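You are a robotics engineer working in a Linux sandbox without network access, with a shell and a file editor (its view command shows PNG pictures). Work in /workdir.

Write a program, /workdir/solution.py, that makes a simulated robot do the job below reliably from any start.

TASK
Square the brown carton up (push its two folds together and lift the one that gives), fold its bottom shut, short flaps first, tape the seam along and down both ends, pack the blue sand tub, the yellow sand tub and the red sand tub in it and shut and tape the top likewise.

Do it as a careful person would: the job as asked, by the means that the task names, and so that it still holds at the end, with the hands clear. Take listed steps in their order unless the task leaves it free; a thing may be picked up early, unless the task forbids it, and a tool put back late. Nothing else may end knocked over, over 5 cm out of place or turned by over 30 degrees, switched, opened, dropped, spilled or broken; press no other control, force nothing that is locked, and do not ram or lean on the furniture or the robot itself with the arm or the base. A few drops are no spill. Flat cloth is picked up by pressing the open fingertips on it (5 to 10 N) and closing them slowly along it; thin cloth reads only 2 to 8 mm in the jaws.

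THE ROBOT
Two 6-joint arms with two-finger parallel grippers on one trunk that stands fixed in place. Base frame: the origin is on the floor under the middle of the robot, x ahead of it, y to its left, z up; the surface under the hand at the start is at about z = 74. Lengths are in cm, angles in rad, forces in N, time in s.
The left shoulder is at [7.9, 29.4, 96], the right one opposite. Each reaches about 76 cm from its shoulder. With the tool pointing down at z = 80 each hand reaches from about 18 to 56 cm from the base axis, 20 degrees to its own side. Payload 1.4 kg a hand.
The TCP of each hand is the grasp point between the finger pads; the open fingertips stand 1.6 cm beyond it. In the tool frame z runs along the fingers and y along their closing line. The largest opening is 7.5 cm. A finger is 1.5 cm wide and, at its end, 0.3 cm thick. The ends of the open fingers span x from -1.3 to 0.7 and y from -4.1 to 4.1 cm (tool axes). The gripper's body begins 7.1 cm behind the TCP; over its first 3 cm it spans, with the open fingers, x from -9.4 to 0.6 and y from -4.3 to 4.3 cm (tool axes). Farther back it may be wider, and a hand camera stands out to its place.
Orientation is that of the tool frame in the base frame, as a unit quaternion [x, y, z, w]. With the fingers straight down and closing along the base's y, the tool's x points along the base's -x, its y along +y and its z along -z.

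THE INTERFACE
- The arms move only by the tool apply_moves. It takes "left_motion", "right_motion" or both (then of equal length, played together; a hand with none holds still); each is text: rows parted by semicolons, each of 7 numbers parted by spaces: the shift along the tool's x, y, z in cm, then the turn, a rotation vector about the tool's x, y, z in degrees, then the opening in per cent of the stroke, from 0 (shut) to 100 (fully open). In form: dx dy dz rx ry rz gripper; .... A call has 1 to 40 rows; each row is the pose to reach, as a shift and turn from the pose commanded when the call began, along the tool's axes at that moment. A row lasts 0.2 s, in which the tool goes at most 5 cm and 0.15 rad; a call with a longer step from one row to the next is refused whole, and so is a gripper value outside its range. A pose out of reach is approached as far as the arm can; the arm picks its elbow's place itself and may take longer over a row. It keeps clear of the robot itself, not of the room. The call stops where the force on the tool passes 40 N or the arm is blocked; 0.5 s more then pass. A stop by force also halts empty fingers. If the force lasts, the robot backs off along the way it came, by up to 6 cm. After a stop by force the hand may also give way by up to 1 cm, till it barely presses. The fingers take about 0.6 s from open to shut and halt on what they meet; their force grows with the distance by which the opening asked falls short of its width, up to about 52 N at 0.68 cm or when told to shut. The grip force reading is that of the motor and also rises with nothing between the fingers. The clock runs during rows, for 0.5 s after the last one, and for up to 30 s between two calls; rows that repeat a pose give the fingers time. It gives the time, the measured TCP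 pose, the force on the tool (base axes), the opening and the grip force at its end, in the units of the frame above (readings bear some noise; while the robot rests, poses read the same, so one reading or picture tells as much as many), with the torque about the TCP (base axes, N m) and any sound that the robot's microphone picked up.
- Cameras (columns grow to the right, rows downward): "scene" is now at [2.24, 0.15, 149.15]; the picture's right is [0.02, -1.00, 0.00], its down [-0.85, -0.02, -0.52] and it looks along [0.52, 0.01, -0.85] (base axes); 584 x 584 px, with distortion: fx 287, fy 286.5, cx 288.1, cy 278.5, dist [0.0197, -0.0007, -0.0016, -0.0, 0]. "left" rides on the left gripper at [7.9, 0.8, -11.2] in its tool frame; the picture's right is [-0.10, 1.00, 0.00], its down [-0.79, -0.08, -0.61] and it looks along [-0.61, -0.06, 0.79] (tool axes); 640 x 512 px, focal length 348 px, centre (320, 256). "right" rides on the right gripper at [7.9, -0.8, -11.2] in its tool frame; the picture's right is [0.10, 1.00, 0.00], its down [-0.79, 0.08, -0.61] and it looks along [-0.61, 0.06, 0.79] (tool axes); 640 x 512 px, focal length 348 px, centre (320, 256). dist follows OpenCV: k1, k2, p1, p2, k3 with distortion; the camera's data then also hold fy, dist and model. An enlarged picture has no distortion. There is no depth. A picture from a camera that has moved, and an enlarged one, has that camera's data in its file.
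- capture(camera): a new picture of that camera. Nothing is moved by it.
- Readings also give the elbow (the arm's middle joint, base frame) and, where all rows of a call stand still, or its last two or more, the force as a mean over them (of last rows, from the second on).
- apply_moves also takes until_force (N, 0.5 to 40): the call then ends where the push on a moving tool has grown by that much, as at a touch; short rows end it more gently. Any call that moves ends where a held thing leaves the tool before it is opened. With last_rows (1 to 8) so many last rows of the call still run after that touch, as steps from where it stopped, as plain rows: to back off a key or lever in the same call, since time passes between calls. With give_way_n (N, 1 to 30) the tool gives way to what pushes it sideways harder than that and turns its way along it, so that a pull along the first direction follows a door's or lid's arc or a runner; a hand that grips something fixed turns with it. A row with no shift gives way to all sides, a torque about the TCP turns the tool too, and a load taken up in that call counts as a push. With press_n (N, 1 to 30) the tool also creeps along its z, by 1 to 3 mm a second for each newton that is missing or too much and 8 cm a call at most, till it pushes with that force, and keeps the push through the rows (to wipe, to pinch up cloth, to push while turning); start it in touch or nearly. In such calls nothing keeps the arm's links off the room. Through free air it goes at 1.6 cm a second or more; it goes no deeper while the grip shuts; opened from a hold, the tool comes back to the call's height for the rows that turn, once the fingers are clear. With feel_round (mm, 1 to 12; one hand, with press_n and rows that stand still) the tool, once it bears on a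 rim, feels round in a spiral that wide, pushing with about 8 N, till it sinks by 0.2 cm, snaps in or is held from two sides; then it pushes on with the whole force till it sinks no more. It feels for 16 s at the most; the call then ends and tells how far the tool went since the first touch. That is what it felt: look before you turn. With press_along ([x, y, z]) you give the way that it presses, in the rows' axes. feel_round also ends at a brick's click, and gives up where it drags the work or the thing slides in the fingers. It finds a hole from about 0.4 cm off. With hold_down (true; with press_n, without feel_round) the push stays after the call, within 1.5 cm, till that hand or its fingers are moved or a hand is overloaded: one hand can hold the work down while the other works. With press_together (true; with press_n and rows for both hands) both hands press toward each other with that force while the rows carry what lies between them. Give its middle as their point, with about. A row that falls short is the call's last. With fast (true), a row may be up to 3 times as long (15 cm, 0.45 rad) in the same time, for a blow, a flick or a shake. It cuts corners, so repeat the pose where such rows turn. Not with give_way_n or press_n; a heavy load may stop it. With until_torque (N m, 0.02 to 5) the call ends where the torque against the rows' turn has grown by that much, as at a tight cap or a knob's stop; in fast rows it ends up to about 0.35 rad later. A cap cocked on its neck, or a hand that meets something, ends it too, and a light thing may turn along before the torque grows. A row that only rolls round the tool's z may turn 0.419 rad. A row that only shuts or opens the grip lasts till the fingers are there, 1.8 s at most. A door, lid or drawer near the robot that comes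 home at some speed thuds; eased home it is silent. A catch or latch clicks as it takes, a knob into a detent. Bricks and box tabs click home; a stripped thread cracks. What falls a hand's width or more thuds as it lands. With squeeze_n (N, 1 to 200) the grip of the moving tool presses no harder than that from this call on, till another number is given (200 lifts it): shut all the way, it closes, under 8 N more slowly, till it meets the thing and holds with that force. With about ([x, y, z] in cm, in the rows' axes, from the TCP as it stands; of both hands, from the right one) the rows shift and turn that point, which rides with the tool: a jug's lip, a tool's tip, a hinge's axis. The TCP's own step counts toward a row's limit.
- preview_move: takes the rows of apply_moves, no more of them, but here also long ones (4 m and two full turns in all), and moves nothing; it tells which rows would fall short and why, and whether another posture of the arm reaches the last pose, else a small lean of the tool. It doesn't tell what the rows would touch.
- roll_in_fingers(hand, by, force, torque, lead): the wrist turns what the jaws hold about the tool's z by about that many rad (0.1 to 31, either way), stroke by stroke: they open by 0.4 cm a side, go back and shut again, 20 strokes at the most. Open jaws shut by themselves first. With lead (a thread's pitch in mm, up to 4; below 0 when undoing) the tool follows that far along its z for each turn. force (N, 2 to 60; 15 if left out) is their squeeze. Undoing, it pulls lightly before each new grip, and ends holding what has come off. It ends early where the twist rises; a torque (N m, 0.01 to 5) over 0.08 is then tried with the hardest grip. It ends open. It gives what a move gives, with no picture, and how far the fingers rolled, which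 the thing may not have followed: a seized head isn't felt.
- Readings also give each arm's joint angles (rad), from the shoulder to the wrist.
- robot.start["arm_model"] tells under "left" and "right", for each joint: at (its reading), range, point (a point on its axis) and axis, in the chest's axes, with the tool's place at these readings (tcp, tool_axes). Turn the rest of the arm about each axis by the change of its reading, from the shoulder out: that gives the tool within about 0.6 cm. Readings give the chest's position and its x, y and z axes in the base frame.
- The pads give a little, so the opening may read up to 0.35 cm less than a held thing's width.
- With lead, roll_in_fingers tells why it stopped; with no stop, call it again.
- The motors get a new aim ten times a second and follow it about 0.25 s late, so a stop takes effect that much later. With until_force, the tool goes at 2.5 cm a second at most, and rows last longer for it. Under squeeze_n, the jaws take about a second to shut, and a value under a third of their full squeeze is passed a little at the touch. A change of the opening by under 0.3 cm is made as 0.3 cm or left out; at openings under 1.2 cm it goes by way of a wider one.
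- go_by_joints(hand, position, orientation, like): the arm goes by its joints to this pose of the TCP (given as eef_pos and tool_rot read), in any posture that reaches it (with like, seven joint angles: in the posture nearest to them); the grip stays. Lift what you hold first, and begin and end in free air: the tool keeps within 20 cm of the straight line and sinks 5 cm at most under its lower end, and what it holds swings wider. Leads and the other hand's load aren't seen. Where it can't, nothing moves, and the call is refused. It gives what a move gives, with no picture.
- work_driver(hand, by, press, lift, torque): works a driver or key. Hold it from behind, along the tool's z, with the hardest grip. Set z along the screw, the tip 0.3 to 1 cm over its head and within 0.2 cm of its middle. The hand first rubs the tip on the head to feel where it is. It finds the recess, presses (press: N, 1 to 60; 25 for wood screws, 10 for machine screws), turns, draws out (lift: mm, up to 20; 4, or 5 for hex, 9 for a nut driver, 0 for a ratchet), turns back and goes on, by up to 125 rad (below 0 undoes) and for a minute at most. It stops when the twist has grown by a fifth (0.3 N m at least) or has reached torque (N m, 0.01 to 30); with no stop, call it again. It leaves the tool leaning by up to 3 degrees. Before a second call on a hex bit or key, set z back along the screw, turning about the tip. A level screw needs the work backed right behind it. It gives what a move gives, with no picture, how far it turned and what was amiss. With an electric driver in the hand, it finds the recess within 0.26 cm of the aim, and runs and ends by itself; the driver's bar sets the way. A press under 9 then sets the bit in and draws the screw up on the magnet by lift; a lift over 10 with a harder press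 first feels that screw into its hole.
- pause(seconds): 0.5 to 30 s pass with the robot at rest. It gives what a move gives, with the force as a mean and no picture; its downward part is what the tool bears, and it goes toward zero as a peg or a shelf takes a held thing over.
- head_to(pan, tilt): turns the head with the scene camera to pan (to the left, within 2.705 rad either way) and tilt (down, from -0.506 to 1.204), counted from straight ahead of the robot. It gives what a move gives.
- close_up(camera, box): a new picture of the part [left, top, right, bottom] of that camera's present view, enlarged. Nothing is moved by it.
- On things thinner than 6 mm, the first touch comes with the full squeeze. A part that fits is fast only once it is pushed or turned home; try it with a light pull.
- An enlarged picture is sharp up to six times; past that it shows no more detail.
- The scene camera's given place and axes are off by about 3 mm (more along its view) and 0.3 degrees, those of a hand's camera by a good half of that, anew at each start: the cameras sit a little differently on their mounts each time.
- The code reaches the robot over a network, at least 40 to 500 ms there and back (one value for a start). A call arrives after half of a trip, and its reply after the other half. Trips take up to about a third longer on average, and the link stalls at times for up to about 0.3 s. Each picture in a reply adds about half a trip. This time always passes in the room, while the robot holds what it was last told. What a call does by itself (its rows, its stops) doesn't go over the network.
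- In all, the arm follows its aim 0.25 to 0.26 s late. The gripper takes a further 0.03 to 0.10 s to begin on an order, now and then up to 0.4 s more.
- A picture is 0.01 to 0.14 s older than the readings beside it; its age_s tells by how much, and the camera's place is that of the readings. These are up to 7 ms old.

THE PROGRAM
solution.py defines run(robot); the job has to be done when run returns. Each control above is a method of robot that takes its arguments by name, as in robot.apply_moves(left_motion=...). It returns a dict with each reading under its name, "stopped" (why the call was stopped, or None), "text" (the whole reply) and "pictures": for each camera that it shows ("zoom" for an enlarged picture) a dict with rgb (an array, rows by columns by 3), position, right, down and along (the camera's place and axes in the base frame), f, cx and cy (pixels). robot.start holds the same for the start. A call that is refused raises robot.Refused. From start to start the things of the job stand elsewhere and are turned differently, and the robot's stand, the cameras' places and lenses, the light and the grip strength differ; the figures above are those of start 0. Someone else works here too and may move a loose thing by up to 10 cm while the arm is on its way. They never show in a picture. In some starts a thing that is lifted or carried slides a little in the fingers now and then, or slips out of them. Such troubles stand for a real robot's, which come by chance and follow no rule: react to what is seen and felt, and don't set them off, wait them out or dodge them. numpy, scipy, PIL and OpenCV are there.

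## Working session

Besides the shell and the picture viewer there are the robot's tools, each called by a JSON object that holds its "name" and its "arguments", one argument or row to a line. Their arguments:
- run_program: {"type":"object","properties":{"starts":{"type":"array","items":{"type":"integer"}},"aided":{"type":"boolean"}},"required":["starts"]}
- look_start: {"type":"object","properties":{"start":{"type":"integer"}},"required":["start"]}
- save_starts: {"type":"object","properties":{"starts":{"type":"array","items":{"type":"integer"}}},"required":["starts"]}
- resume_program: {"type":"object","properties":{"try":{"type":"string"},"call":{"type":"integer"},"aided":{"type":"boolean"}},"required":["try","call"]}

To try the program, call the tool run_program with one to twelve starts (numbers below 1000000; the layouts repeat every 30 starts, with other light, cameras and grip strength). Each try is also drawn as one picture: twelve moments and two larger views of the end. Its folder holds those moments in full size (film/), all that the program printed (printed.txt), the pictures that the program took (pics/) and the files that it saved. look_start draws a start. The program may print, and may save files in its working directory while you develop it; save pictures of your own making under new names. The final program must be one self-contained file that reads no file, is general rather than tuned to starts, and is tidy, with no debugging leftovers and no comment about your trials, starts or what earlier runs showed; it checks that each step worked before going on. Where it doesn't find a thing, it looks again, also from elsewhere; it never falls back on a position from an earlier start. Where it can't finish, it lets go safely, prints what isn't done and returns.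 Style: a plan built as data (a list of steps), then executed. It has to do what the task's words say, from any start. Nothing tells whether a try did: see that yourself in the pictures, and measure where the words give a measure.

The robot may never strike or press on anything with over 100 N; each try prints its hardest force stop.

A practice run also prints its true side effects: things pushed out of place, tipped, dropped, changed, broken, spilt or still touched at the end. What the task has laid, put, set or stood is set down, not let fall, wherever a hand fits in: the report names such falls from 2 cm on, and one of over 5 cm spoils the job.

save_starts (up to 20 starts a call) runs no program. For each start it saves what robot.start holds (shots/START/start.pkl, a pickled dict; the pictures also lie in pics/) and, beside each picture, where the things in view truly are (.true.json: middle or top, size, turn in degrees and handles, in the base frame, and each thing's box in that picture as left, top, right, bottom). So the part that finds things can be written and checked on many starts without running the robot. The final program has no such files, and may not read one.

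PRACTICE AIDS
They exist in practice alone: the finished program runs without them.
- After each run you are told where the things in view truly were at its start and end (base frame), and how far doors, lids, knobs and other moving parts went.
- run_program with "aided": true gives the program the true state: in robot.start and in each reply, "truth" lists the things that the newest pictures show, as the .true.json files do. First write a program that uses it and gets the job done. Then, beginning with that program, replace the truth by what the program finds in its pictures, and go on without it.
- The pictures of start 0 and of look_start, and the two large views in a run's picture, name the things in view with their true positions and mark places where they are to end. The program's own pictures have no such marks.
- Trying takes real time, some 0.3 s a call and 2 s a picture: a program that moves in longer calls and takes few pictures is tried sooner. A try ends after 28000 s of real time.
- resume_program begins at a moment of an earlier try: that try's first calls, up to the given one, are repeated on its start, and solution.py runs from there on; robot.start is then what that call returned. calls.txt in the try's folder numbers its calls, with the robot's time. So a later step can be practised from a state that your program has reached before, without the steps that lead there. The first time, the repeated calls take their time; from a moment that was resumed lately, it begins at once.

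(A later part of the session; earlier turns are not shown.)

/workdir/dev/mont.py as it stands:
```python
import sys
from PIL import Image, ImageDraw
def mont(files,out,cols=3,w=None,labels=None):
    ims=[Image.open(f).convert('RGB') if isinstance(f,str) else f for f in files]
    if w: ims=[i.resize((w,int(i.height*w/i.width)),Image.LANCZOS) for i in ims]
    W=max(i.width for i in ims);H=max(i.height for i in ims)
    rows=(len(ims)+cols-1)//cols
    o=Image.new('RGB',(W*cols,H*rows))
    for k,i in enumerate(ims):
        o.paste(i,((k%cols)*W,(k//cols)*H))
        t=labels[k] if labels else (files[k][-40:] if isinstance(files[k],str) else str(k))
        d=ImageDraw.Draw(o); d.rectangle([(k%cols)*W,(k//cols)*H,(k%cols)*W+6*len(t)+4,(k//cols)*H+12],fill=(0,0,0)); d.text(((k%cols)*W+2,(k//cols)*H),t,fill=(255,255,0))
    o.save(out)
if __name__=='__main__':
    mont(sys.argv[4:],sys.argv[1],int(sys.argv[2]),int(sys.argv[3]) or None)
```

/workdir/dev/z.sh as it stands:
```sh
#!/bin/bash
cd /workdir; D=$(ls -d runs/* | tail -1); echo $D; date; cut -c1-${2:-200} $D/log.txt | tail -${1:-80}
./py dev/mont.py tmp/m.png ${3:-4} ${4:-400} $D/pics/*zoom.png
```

{"name": "resume_program", "arguments": {
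  "try": "032_start28",
  "call": 88,
  "aided": true
}}

```text
start 28: the program ran to its end; ended at 349 s after 17 calls; force stops 0; side effects: tape gun is still touched; picture: runs/033_start28/film.png
truly, at the start (base frame, cm): brown carton middle [51.5, -16.0, 74.2], turned -90.0 degrees; blue sand tub middle [49.5, 13.7, 76.5], turned -109.0 degrees; brown carton inside top [47.0, -16.0, 81.8], turned -90.0 degrees; yellow sand tub middle [52.3, 4.3, 76.5], turned -71.0 degrees; red sand tub middle [58.5, 12.0, 76.5], turned -102.0 degrees; brown carton left bottom flap middle [43.0, -12.5, 74.8], turned to 0.0 degrees (shut 90.0, open 0.0); brown carton front bottom flap middle [42.6, -16.0, 74.2], turned to 0.0 degrees (shut 90.0, open 0.0); brown carton back bottom flap middle [42.6, -31.0, 75.1], turned to 0.0 degrees (shut 90.0, open 0.0); brown carton left wall middle [51.5, -12.5, 74.8], turned to 2.0 degrees (shut 90.0, open 0.0); brown carton back wall middle [51.5, -31.0, 75.1], turned to 178.0 degrees (shut 90.0, open 0.0); brown carton left top flap middle [60.0, -12.5, 74.8], turned to 0.0 degrees (shut 90.0, open 0.0); brown carton front top flap middle [60.4, -16.0, 74.2], turned to 0.0 degrees (shut 90.0, open 0.0); folded yellow t-shirt middle [51.8, 35.8, 77.1], turned -89.0 degrees; folded yellow t-shirt middle [52.9, 35.1, 75.0], turned -91.0 degrees; brown carton back top flap middle [60.4, -31.0, 75.1], turned to 0.0 degrees (shut 90.0, open 0.0); order tray middle [53.5, 9.0, 74.6], turned -90.0 degrees
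truly, at the end (base frame, cm): brown carton middle [37.7, -24.9, 86.6], turned -89.0 degrees; blue sand tub middle [49.5, 13.7, 76.5], turned -109.0 degrees; brown carton inside top [45.4, -24.7, 91.1], turned -89.0 degrees; yellow sand tub middle [52.3, 4.3, 76.5], turned -71.0 degrees; red sand tub middle [58.5, 12.0, 76.5], turned -102.0 degrees; red tape gun middle [45.2, -47.3, 109.7], turned 28.0 degrees; brown carton right bottom flap middle [45.7, -32.3, 91.3], turned to 89.9 degrees (shut 90.0, open 0.0); brown carton right wall middle [45.7, -36.1, 86.6], turned to 88.4 degrees (shut 90.0, open 0.0); brown carton back bottom flap middle [49.3, -25.0, 91.7], turned to 90.1 degrees (shut 90.0, open 0.0); brown carton front bottom flap middle [41.6, -24.8, 91.7], turned to 90.2 degrees (shut 90.0, open 0.0); folded yellow t-shirt middle [51.8, 35.8, 77.1], turned -89.0 degrees; brown carton back wall middle [53.1, -24.9, 86.6], turned to 91.6 degrees (shut 90.0, open 0.0); folded yellow t-shirt middle [52.9, 35.1, 75.0], turned -91.0 degrees; brown carton left bottom flap middle [45.2, -17.6, 91.3], turned to 89.9 degrees (shut 90.0, open 0.0); brown carton right top flap middle [45.7, -36.1, 78.2], turned to 0.0 degrees (shut 90.0, open 0.0); brown carton left wall middle [45.2, -13.7, 86.6], turned to 88.4 degrees (shut 90.0, open 0.0)
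truly, parts that move: brown carton left bottom flap turns from 90 (shut) to 0 (open) degrees: 0 at the start, 0 to 90 on the way, 89.9 at the end; brown carton front bottom flap turns from 90 (shut) to 0 (open) degrees: 0 at the start, 0 to 90.3 on the way, 90.2 at the end; brown carton back bottom flap turns from 90 (shut) to 0 (open) degrees: 0 at the start, 0 to 90.3 on the way, 90.1 at the end; brown carton left wall turns from 90 (shut) to 0 (open) degrees: 2 at the start, 2 to 88.5 on the way, 88.4 at the end; brown carton back wall turns from 90 (shut) to 0 (open) degrees: 178 at the start, 91.5 to 178 on the way, 91.6 at the end; brown carton left top flap turns from 90 (shut) to 0 (open) degrees: 0 at the start, 0 to 0 on the way, -0 at the end; brown carton front top flap turns from 90 (shut) to 0 (open) degrees: 0 at the start, 0 to 0.7 on the way, 0.5 at the end; brown carton back top flap turns from 90 (shut) to 0 (open) degrees: 0 at the start, 0 to 0 on the way, 0 at the end
```

```bash
cd /workdir && dev/z.sh 80 200 3 480
```

```text
runs/033_start28
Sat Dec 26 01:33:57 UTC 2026
CARTON [ 45.5 -22.9  86.6] [-0.01 -1.   -0.  ] [-0. -0. -1.] 88.4
   ANG Kbf=90.3 Kw=91.6 fbf=90.3 ftf=0.2 lbf=90.0 ltf=-0.0 lw=88.4 rbf=90.0 {'centre': [37.8, -22.6, 86.6], 'yaw': -90.0, 'tilt': 90}
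t315 l goal [25. 45. 98.] err [ 0.2 -0.1  0.1] [ 0. -0. -1.] F [2. 2. 3.] w 2.97
t324 r goal [ 45.5 -15.3  92.8] err [ 0.1 -0.1  0.7] [-0. -0.  0.] ff [ 0.  1. -6.] F [-2. -6.  2.] w 2.18
   !! None ['heard: rip, rip, rip, rip, rip, rip']
t326 r goal [ 45.6 -13.5  93.1] err [-0.1 -0.2  0.5] [-0. -0. -0.] ff [ 0.  1. -6.] F [-1. -6.  2.] w 2.18
   ANG Kbf=90.2 Kw=91.6 fbf=90.3 ftf=0.3 lbf=90.0 ltf=-0.0 lw=88.4 rbf=90.0 {'centre': [37.8, -22.6, 86.6], 'yaw': -90.0, 'tilt': 90}
MARK far 325.8
t329 r goal [ 45.6 -10.3  91.9] err [ 0.2  0.2 -0.5] [ 1. -0. -0.] ff [-0.  -0.5 -1.5] F [ 0.  1. -4.] w 2.18
   !! None ['heard: rip']
   ANG Kbf=90.2 Kw=91.6 fbf=90.3 ftf=0.3 lbf=90.0 ltf=-0.0 lw=88.4 rbf=90.0 {'centre': [37.8, -22.6, 86.6], 'yaw': -90.0, 'tilt': 90}
t332 r goal [ 45.6 -10.3  86.9] err [-0.4 -0.7  0.2] [-1.  1. -1.] ff [-0.  -1.5 -1. ] F [-2. -3. -4.] w 2.18
   ANG Kbf=90.1 Kw=91.6 fbf=90.3 ftf=0.5 lbf=90.0 ltf=-0.0 lw=88.4 rbf=90.0 {'centre': [37.7, -23.1, 86.6], 'yaw': -90.0, 'tilt': 90}
MARK down 332.4
t336 r goal [ 45.6 -10.3  86.9] err [-0.3 -1.4  0. ] [-3.  1. -1.] ff [-0.  -1.5 -1. ] F [ 4. 12. -3.] w 2.18
   ANG Kbf=90.1 Kw=91.6 fbf=90.3 ftf=0.5 lbf=90.0 ltf=-0.0 lw=88.4 rbf=90.0 {'centre': [37.7, -23.5, 86.6], 'yaw': -90.0, 'tilt': 90}
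t338 r goal [ 45.6 -10.3  86.9] err [-0.5 -1.6 -0.2] [-3.  1. -1.] ff [-0.  -1.5 -1. ] F [-2. -2. -6.] w 2.18
   ANG Kbf=90.1 Kw=91.6 fbf=90.3 ftf=0.5 lbf=90.0 ltf=-0.0 lw=88.4 rbf=90.0 {'centre': [37.7, -23.9, 86.6], 'yaw': -89.0, 'tilt': 90}
t340 r goal [ 45.6 -10.3  86.9] err [-0.4 -1.7 -0.2] [-3.  1. -1.] ff [-0.  -1.5 -1. ] F [ 2.  2. -5.] w 2.18
   ANG Kbf=90.1 Kw=91.6 fbf=90.2 ftf=0.5 lbf=89.9 ltf=-0.0 lw=88.4 rbf=89.9 {'centre': [37.7, -24.9, 86.6], 'yaw': -89.0, 'tilt': 90}
t343 r goal [45.7 -4.5 86.9] err [0.2 0.  0.3] [ 1. -0. -0.] F [-1. -3. -5.] w 2.18
   !! None ['heard: snap']
   ANG Kbf=90.1 Kw=91.6 fbf=90.2 ftf=0.5 lbf=89.9 ltf=-0.0 lw=88.4 rbf=89.9 {'centre': [37.7, -24.9, 86.6], 'yaw': -89.0, 'tilt': 90}
t348 r goal [ 45.3 -42.9  95.6] err [ 0.1 -0.2  0.3] [-0. -0. -0.] F [ 2. -2. -1.] w 2.18
   ANG Kbf=90.1 Kw=91.6 fbf=90.2 ftf=0.5 lbf=89.9 ltf=-0.0 lw=88.4 rbf=89.9 {'centre': [37.7, -24.9, 86.6], 'yaw': -89.0, 'tilt': 90}
MARK done 348.1
```

View /workdir/tmp/m.png

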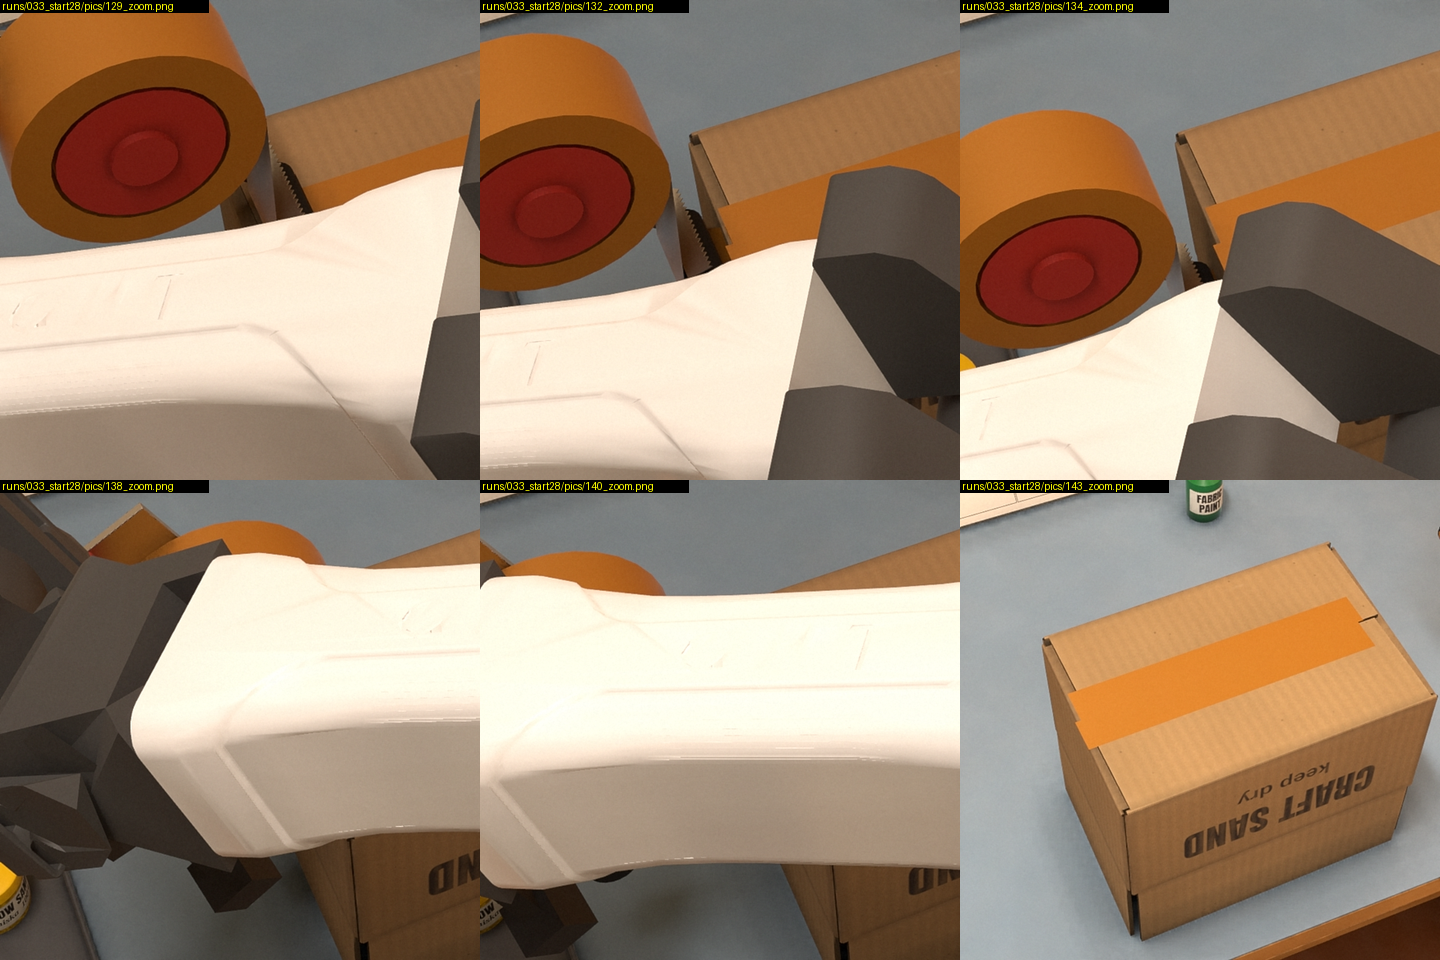

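```bash
cd /workdir && ls -la . dev tmp | head -120
```

```text
.:
total 84
drwxr-xr-x  9 agent agent  4096 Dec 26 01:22 .
drwxr-xr-x 22 root  root   4096 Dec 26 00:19 ..
drwxr-xr-x  2 agent agent  4096 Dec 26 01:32 __pycache__
drwxr-xr-x  2 agent agent  4096 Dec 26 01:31 dev
drwxr-xr-x  2 agent agent  4096 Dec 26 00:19 pics
-rwxr-xr-x  1 agent agent    78 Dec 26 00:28 py
drwxr-xr-x 46 agent agent  4096 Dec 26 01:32 runs
drwxr-xr-x 32 agent agent  4096 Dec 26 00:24 shots
-rw-r--r--  1 agent agent 34798 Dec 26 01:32 solution.py
drwxr-xr-x  3 agent agent  4096 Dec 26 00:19 start0
drwxr-xr-x  2 agent agent  4096 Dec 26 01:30 tmp

dev:
total 56
drwxr-xr-x 2 agent agent  4096 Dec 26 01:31 .
drwxr-xr-x 9 agent agent  4096 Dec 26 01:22 ..
-rw-r--r-- 1 agent agent  2099 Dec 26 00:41 align.py
-rw-r--r-- 1 agent agent   196 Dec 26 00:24 base.py
-rw-r--r-- 1 agent agent  1252 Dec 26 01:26 dry.py
-rw-r--r-- 1 agent agent  1658 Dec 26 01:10 fake.py
-rwxr-xr-x 1 agent agent   218 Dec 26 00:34 last.sh
-rw-r--r-- 1 agent agent 12287 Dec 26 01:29 lib.py
-rwxr-xr-x 1 agent agent   621 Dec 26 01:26 mk.sh
-rw-r--r-- 1 agent agent   844 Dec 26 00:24 mont.py
-rw-r--r-- 1 agent agent  1134 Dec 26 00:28 off.py
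-rwxr-xr-x 1 agent agent   178 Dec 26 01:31 z.sh

tmp:
total 3992
drwxr-xr-x 2 agent agent    4096 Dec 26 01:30 .
drwxr-xr-x 9 agent agent    4096 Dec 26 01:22 ..
-rw-r--r-- 1 agent agent    2076 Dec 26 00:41 a.py
-rw-r--r-- 1 agent agent    1679 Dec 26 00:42 b.py
-rw-r--r-- 1 agent agent     784 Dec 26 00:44 b2.py
-rw-r--r-- 1 agent agent    7107 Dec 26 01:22 c.py
-rw-r--r-- 1 agent agent  142943 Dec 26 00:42 calres.pkl
-rw-r--r-- 1 agent agent    1171 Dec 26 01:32 e.py
-rw-r--r-- 1 agent agent     256 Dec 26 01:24 f.py
-rw-r--r-- 1 agent agent    1079 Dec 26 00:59 g.py
-rw-r--r-- 1 agent agent 1618590 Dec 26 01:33 m.png
-rw-r--r-- 1 agent agent 2261008 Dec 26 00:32 m2.png
-rw-r--r-- 1 agent agent     935 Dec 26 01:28 o.py
-rw-r--r-- 1 agent agent     548 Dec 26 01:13 r.py
-rw-r--r-- 1 agent agent    1403 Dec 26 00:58 s.py
-rw-r--r-- 1 agent agent    1057 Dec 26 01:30 t.py
```

```bash
cd /workdir && cat dev/lib.py && cat dev/mk.sh dev/last.sh dev/z.sh
```

```text
import math, pickle
import numpy as np
import cv2
from scipy.spatial.transform import Rotation as Rot
from PIL import Image

LOG = open('log.txt', 'a', buffering=1) if __name__ != 'lib' else None


def log(*a):
    print(*a, file=LOG)


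HANDS = ('left', 'right')
X, Y, Z = np.eye(3)
STIFF = np.array([80.0, 80, 80, 10, 10, 10])
CAL28 = dict(left=[0.2,0.1,-0.2,6.8,-0.5,0.6,2.3,0,-0.6], right=[0.5,-0.3,1.3,1.6,1.3,-3,1,-0.1,0.3])


def vec(*a):
    return np.array(a, float)


def unit(v):
    v = np.asarray(v, float)
    return v / np.linalg.norm(v)


def turn(axis, deg):
    return Rot.from_rotvec(unit(axis) * math.radians(deg)).as_matrix()


def rotvec(R):
    return Rot.from_matrix(R).as_rotvec()


def down(yaw=0.0):
    return turn(Z, yaw) @ np.diag([-1.0, 1.0, -1.0])


def frame(z, y):
    z = unit(z)
    y = unit(np.asarray(y, float) - z * np.dot(y, z))
    return np.column_stack([np.cross(y, z), y, z])


ARM0 = {'left': {'at': [0.32498, 0.30177, 0.0, 1.58598, 1.25926, 1.56957, 0.32655], 'range': [[-2.58309, 3.01942], [-1.53589, 2.05949], [0.0, 0.0], [0.03491, 3.05433], [-1.53589, 1.53589], [0.03491, 3.10669], [-2.05949, 2.05949]], 'point': [[6.0, 30.0, -4.09], [7.89, 29.36, 0.0], [7.89, 29.36, 0.0], [15.33, 26.85, 25.21], [39.16, 18.82, 23.27], [42.87, 17.58, 15.85], [39.11, 18.84, 12.34]], 'axis': [[0.0, 0.0, -1.0], [0.3194, 0.9476, 0.0], [0.0, 0.0, 0.0], [0.3194, 0.9476, 0.0], [0.3194, 0.9476, 0.0], [0.9476, -0.3193, -0.0055], [0.0055, -0.0006, 1.0]], 'slides': [False, False, False, False, False, False, False], 'tcp': [34.63, 18.84, -0.74], 'tool_axes': [[-1.0, -0.0014, 0.0055], [-0.0014, 1.0, 0.0006], [-0.0055, 0.0006, -1.0]]}, 'right': {'at': [0.59376, 0.36722, 0.0, 1.49767, 1.27531, 1.56678, 0.59446], 'range': [[-2.58309, 3.01942], [-1.53589, 2.05949], [0.0, 0.0], [0.03491, 3.05433], [-1.53589, 1.53589], [0.03491, 3.10669], [-2.05949, 2.05949]], 'point': [[6.0, -30.0, -4.09], [7.66, -28.88, 0.0], [7.66, -28.88, 0.0], [15.51, -23.58, 24.64], [36.39, -9.48, 23.28], [39.67, -7.27, 15.89], [36.39, -9.47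, 12.35]], 'axis': [[0.0, 0.0, 1.0], [-0.5595, 0.8288, 0.0], [0.0, 0.0, 0.0], [-0.5595, 0.8288, 0.0], [-0.5595, 0.8288, 0.0], [-0.8288, -0.5595, -0.0015], [-0.001, 0.0042, -1.0]], 'slides': [False, False, False, False, False, False, False], 'tcp': [31.98, -9.41, -0.74], 'tool_axes': [[-1.0, 0.0007, 0.001], [0.0007, 1.0, 0.0042], [-0.001, 0.0042, -1.0]]}}


class Kin:
    def __init__(s, model, chest):
        keep = [i for i, a in enumerate(model['axis']) if np.linalg.norm(a) > 0.5]
        s.keep = keep
        s.at = np.array(model['at'])[keep]
        s.lo, s.hi = np.array(model['range'])[keep].T
        s.pt = np.array(model['point'])[keep] + chest
        s.ax = np.array([unit(model['axis'][i]) for i in keep])
        s.p0 = np.array(model['tcp']) + chest
        s.R0 = Rot.from_matrix(np.array(model['tool_axes']).T).as_matrix()
        s.K = [np.array([[0, -a[2], a[1]], [a[2], 0, -a[0]], [-a[1], a[0], 0]]) for a in s.ax]

    def fk(s, q):
        R, t, P, A = np.eye(3), np.zeros(3), [], []
        for K, a, p, d in zip(s.K, s.ax, s.pt, q - s.at):
            P.append(R @ p + t)
            A.append(R @ a)
            Ri = np.eye(3) + math.sin(d) * K + (1 - math.cos(d)) * K @ K
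            t = t + R @ (p - Ri @ p)
            R = R @ Ri
        return R @ s.p0 + t, R @ s.R0, np.array(P), np.array(A)

    def ik(s, p, R, q, dq=0.0, its=40):
        q = np.array(q, float)
        for _ in range(its):
            p1, R1, P, A = s.fk(q + dq)
            e = np.r_[(p - p1) / 20, rotvec(R @ R1.T)]
            if np.abs(e).max() < 1e-4:
                break
            J = np.vstack([np.cross(A, p1 - P).T / 20, A.T])
            d = np.linalg.solve(J.T @ J + 1e-4 * np.eye(6), J.T @ e)
            q = np.clip(q + d * min(1, 0.4 / np.abs(d).max()), s.lo, s.hi)
        ok = np.abs(e).max() < 3e-3
        return q, (min((q - s.lo).min(), (s.hi - q).min()) if ok else -np.abs(e).max())


class Cam:
    def __init__(s, pic):
        s.rgb = pic.get('rgb')
        s.p = np.array(pic['position'], float)
        s.R = np.array([pic['right'], pic['down'], pic['along']], float)
        s.K = np.array([[pic['f'], 0, pic['cx']], [0, pic.get('fy', pic['f']), pic['cy']], [0, 0, 1]], float)
        s.dist = np.array(pic.get('dist', np.zeros(5)), float)

    def px(s, P):
        P = np.asarray(P, float)
        c = (P - s.p) @ s.R.T
        x, y = c[..., 0] / c[..., 2], c[..., 1] / c[..., 2]
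        k1, k2, p1, p2, k3 = s.dist
        r2 = x * x + y * y
        g = 1 + r2 * (k1 + r2 * (k2 + r2 * k3))
        x, y = x * g + 2 * p1 * x * y + p2 * (r2 + 2 * x * x), y * g + p1 * (r2 + 2 * y * y) + 2 * p2 * x * y
        return np.stack([s.K[0, 0] * x + s.K[0, 2], s.K[1, 1] * y + s.K[1, 2]], -1)

    def ray(s, uv):
        uv = np.asarray(uv, float)
        n = cv2.undistortPoints(uv.reshape(-1, 1, 2), s.K, s.dist).reshape(-1, 2)
        return (np.c_[n, np.ones(len(n))] @ s.R).reshape(uv.shape[:-1] + (3,))

    def on_plane(s, uv, point, normal=Z):
        d = s.ray(uv)
        return s.p + d * (np.dot(np.asarray(point) - s.p, normal) / (d @ normal))[..., None]

    def sample(s, P):
        uv = s.px(P).astype(np.float32)
        return cv2.remap(s.rgb, uv[..., 0], uv[..., 1], cv2.INTER_LINEAR)


class Bot:
    def __init__(s, robot, cal=None):
        s.r = robot
        s.now = robot.start
        s.truth = {}
        model = robot.start.get('arm_model', ARM0)
        s.kin = {h: Kin(model[h], vec(0, 0, 96)) for h in HANDS}
        s.dq = {h: np.radians(cal[h][:6]) if cal else np.zeros(6) for h in HANDS}
        s.dp = {h: np.array(cal[h][6:9]) if cal else np.zeros(3) for h in HANDS}
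        s.load = {h: None for h in HANDS}
        s.point = {h: np.zeros(3) for h in HANDS}
        s.take(robot.start)
        s.cmd, s.aim, s.force = {}, {}, {}
        for h in HANDS:
            s.sync(h)
        s.grip = {h: min(100, s.now[h + '_width'] / 7.5 * 100) for h in HANDS}
        s.m = {}
        if 'RESUME' in globals():
            s.__dict__.update(pickle.loads(RESUME))
            s.take(robot.start)

    def mark(s, name):
        log('MARK', name, s.now['time'])
        with open('state_%s.pkl' % name, 'wb') as f:
            pickle.dump((s.now['time'], pickle.dumps({k: v for k, v in s.__dict__.items() if k not in ('r', 'now', 'kin', 'scene')})), f)

    def take(s, r):
        if 'left_eef_pos' in r:
            s.now = r
        for x in r.get('truth') or []:
            s.truth[x['name']] = x
        return r

    def read(s, h):
        return np.array(s.now[h + '_eef_pos'], float), Rot.from_quat(s.now[h + '_tool_rot']).as_matrix()

    def q(s, h):
        return s.kin[h].ik(*s.read(h), np.array(s.now[h + '_joint angles'])[[0, 1, 3, 4, 5, 6]])[0]

    def fk(s, h, q):
        p, R = s.kin[h].fk(q + s.dq[h])[:2]
        return p + s.dp[h], R

    def ik(s, h, p, R, q):
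        return s.kin[h].ik(p - s.dp[h], R, q, s.dq[h])

    def pose(s, h):
        return s.fk(h, s.q(h))

    def sag(s, h, q, F):
        p, R, P, A = s.kin[h].fk(q + s.dq[h])
        tq = np.cross(p + R @ s.point[h] - P, -F / 100)
        if s.load[h] is not None:
            tq = tq + np.cross(p + R @ s.load[h][1] - P, -Z * s.load[h][0] / 100)
        return (tq * A).sum(1) / STIFF

    def sync(s, h):
        q = s.q(h)
        s.cmd[h] = s.read(h)
        s.force[h] = np.zeros(3)
        s.aim[h] = s.fk(h, q + s.sag(h, q, s.force[h]))

    def move(s, left=None, right=None, step=3.5, ang=0.12, hold=0, dF=2.0, **opt):
        ways = {h: w for h, w in (('left', left), ('right', right)) if w is not None}
        ways = {h: [w] if isinstance(w, tuple) else w for h, w in ways.items()}
        rows = {h: [] for h in ways}
        at = {h: s.aim[h] + (s.grip[h], s.force[h]) for h in ways}
        for k in range(max(map(len, ways.values()))):
            to = {}
            for h, w in ways.items():
                t = w[min(k, len(w) - 1)]
                t = tuple(t) + (None,) * (4 - len(t))
                to[h] = tuple(a if b is None else b for a, b in zip(at[h], t))
            n = max(1, *(math.ceil(max(np.linalg.norm(to[h][0] - at[h][0]) / step + np.linalg.norm(to[h][3] - at[h][3]) / dF, np.linalg.norm(rotvec(at[h][1].T @ to[h][1])) / ang + np.linalg.norm(to[h][3] - at[h][3]) / 4) - 1e-6) for h in ways))
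            for h in ways:
                rv = rotvec(at[h][1].T @ to[h][1])
                for i in range(1, n + 1):
                    rows[h].append((at[h][0] + (to[h][0] - at[h][0]) * i / n, at[h][1] @ Rot.from_rotvec(rv * i / n).as_matrix(), to[h][2], at[h][3] + (to[h][3] - at[h][3]) * i / n))
            at = to
        cmds = {}
        for h in ways:
            rows[h] += [rows[h][-1]] * hold
            q, cmds[h] = s.q(h), []
            for i, (p, R, g, F) in enumerate(rows[h]):
                q, m = s.ik(h, p, R, q)
                if m < 0.0:
                    log('UNREACHABLE', h, i, len(rows[h]), np.round(p, 1), np.round(q, 2), round(m, 3))
                    raise RuntimeError('unreachable')
                cmds[h].append(s.kin[h].fk(np.clip(q - s.sag(h, q, F), s.kin[h].lo + 0.01, s.kin[h].hi - 0.01))[:2] + (g,))
        total = len(next(iter(rows.values())))
        for a in range(0, total, 40):
            text = {}
            for h in ways:
                p0, R0 = s.cmd[h]
                text[h + '_motion'] = ';'.join(' '.join('%.3f' % v for v in [*(R0.T @ (p - p0)), *np.degrees(rotvec(R0.T @ R)), g]) for p, R, g in cmds[h][a:a + 40])
            r = s.take(s.r.apply_moves(**text, **opt))
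            short = 'out of reach' in r['text']
            for h in ways:
                p, R, g, F = rows[h][a:a + 40][-1]
                s.cmd[h], s.aim[h], s.grip[h], s.force[h] = cmds[h][a:a + 40][-1][:2], (p, R), g, F
                if r['stopped'] or short or 'press_n' in opt or 'give_way_n' in opt:
                    s.sync(h)
                m = s.pose(h)
                log('t%.0f' % r['time'], h[0], 'goal', np.round(p + R @ s.point[h], 1), 'err', np.round(m[0] - p + (m[1] - R) @ s.point[h], 1), np.round(np.degrees(rotvec(m[1] @ R.T)), 0), *(('ff', np.round(F, 1)) if F.any() else ()), 'F', np.round(r[h + '_ft_force']), 'w', r[h + '_width'])
            extra = [l for l in r['text'].split('\n') if not l.startswith(('time', 'left_', 'right_', 'chest', 'head', 'left joints', 'right joints', 'truth'))]
            if any(extra) or r['stopped']:
                log('   !!', r['stopped'], extra)
            if r['stopped'] or short:
                break
        return r

    def solve(s, h, p, R):
        k = s.kin[h]
        side = 1 if h == 'right' else -1
        az = side * math.atan2(p[1] - k.pt[0][1], p[0] - k.pt[0][0])
        return max((s.ik(h, p, R, q) for q in (s.q(h), vec(az, 0.5, 1.6, 0.5, 1.57, 0))), key=lambda t: t[1] > 0)

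    def jpath(s, h, p, R, g=None):
        q0 = s.ik(h, *s.aim[h], s.q(h))[0]
        q1, m = s.solve(h, p, R)
        if m < 0:
            log('UNREACHABLE j', h, np.round(p, 1), np.round(q1, 2))
            raise RuntimeError('unreachable')
        n = max(1, int(np.abs(q1 - q0).max() / 0.25))
        return [s.fk(h, q0 + (q1 - q0) * i / n) + (g,) for i in range(1, n + 1)]

    def look(s, cam='scene'):
        r = s.take(s.r.capture(camera=cam))
        c = Cam(r['pictures'][cam])
        if cam == 'scene':
            s.scene = c
        return c

    def head(s, pan, tilt):
        s.take(s.r.head_to(pan=pan, tilt=tilt))
        return s.look()

    def zoom(s, P, cm, cam=None, name='scene'):
        cam = cam or s.scene
        u, v = cam.px(P)
        H, W = cam.rgb.shape[:2]
        w = min(cm * cam.K[0, 0] / np.linalg.norm(np.asarray(P) - cam.p), min(H, W) / 2 - 1)
        u, v = np.clip(u, w, W - w), np.clip(v, w, H - w)
        r = s.take(s.r.close_up(camera=name, box=[int(u - w), int(v - w), int(u + w), int(v + w)]))
        return Cam(r['pictures']['zoom'])

    def angles(s):
        log('   ANG', ' '.join('%s=%.1f' % (''.join(w[0] for w in n.split()[2:]) if 'back' not in n else 'K' + ''.join(w[0] for w in n.split()[3:]), t['now']) for n, t in sorted(s.truth.items()) if 'now' in t), {k: s.truth.get('brown carton', {}).get(k) for k in ('centre', 'yaw', 'tilt')})


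def at(P, R, q):
    return P - R @ np.asarray(q, float)
#!/bin/bash
# usage: [R=018:mark] dev/mk.sh files...
cd /workdir; cat dev/lib.py "$@" > solution.py
if [ -n "$R" ]; then python3 - "$R" <<'P'
import sys,glob,pickle
t,m=sys.argv[1].split(':')
d=sorted(glob.glob('runs/%s*'%t))[0]
tm,st=pickle.load(open('%s/state_%s.pkl'%(d,m),'rb'))
calls=[l.split() for l in open(d+'/calls.txt') if l.split() and l.split()[0].isdigit()]
c=[int(l[0]) for l in calls if float(l[1])<=tm+0.051][-1]
open('solution.py','a').write('\nRESUME = %r\nRESUME_AT = %r\n'%(st,m))
print('resume try',d[5:],'call',c)
P
fi
python3 -m py_compile solution.py
./py dev/dry.py | cut -c1-140 | tail -${N:-2}
#!/bin/bash
cd /workdir; D=$(ls -d runs/* | tail -1); echo $D; date; cut -c1-${2:-260} $D/log.txt | tail -${1:-80}
F=$(ls $D/pics/*.png | grep -v '/000_')
[ -n "$F" ] && ./py dev/mont.py tmp/m.png ${3:-4} ${4:-450} $F
#!/bin/bash
cd /workdir; D=$(ls -d runs/* | tail -1); echo $D; date; cut -c1-${2:-200} $D/log.txt | tail -${1:-80}
./py dev/mont.py tmp/m.png ${3:-4} ${4:-400} $D/pics/*zoom.png
```

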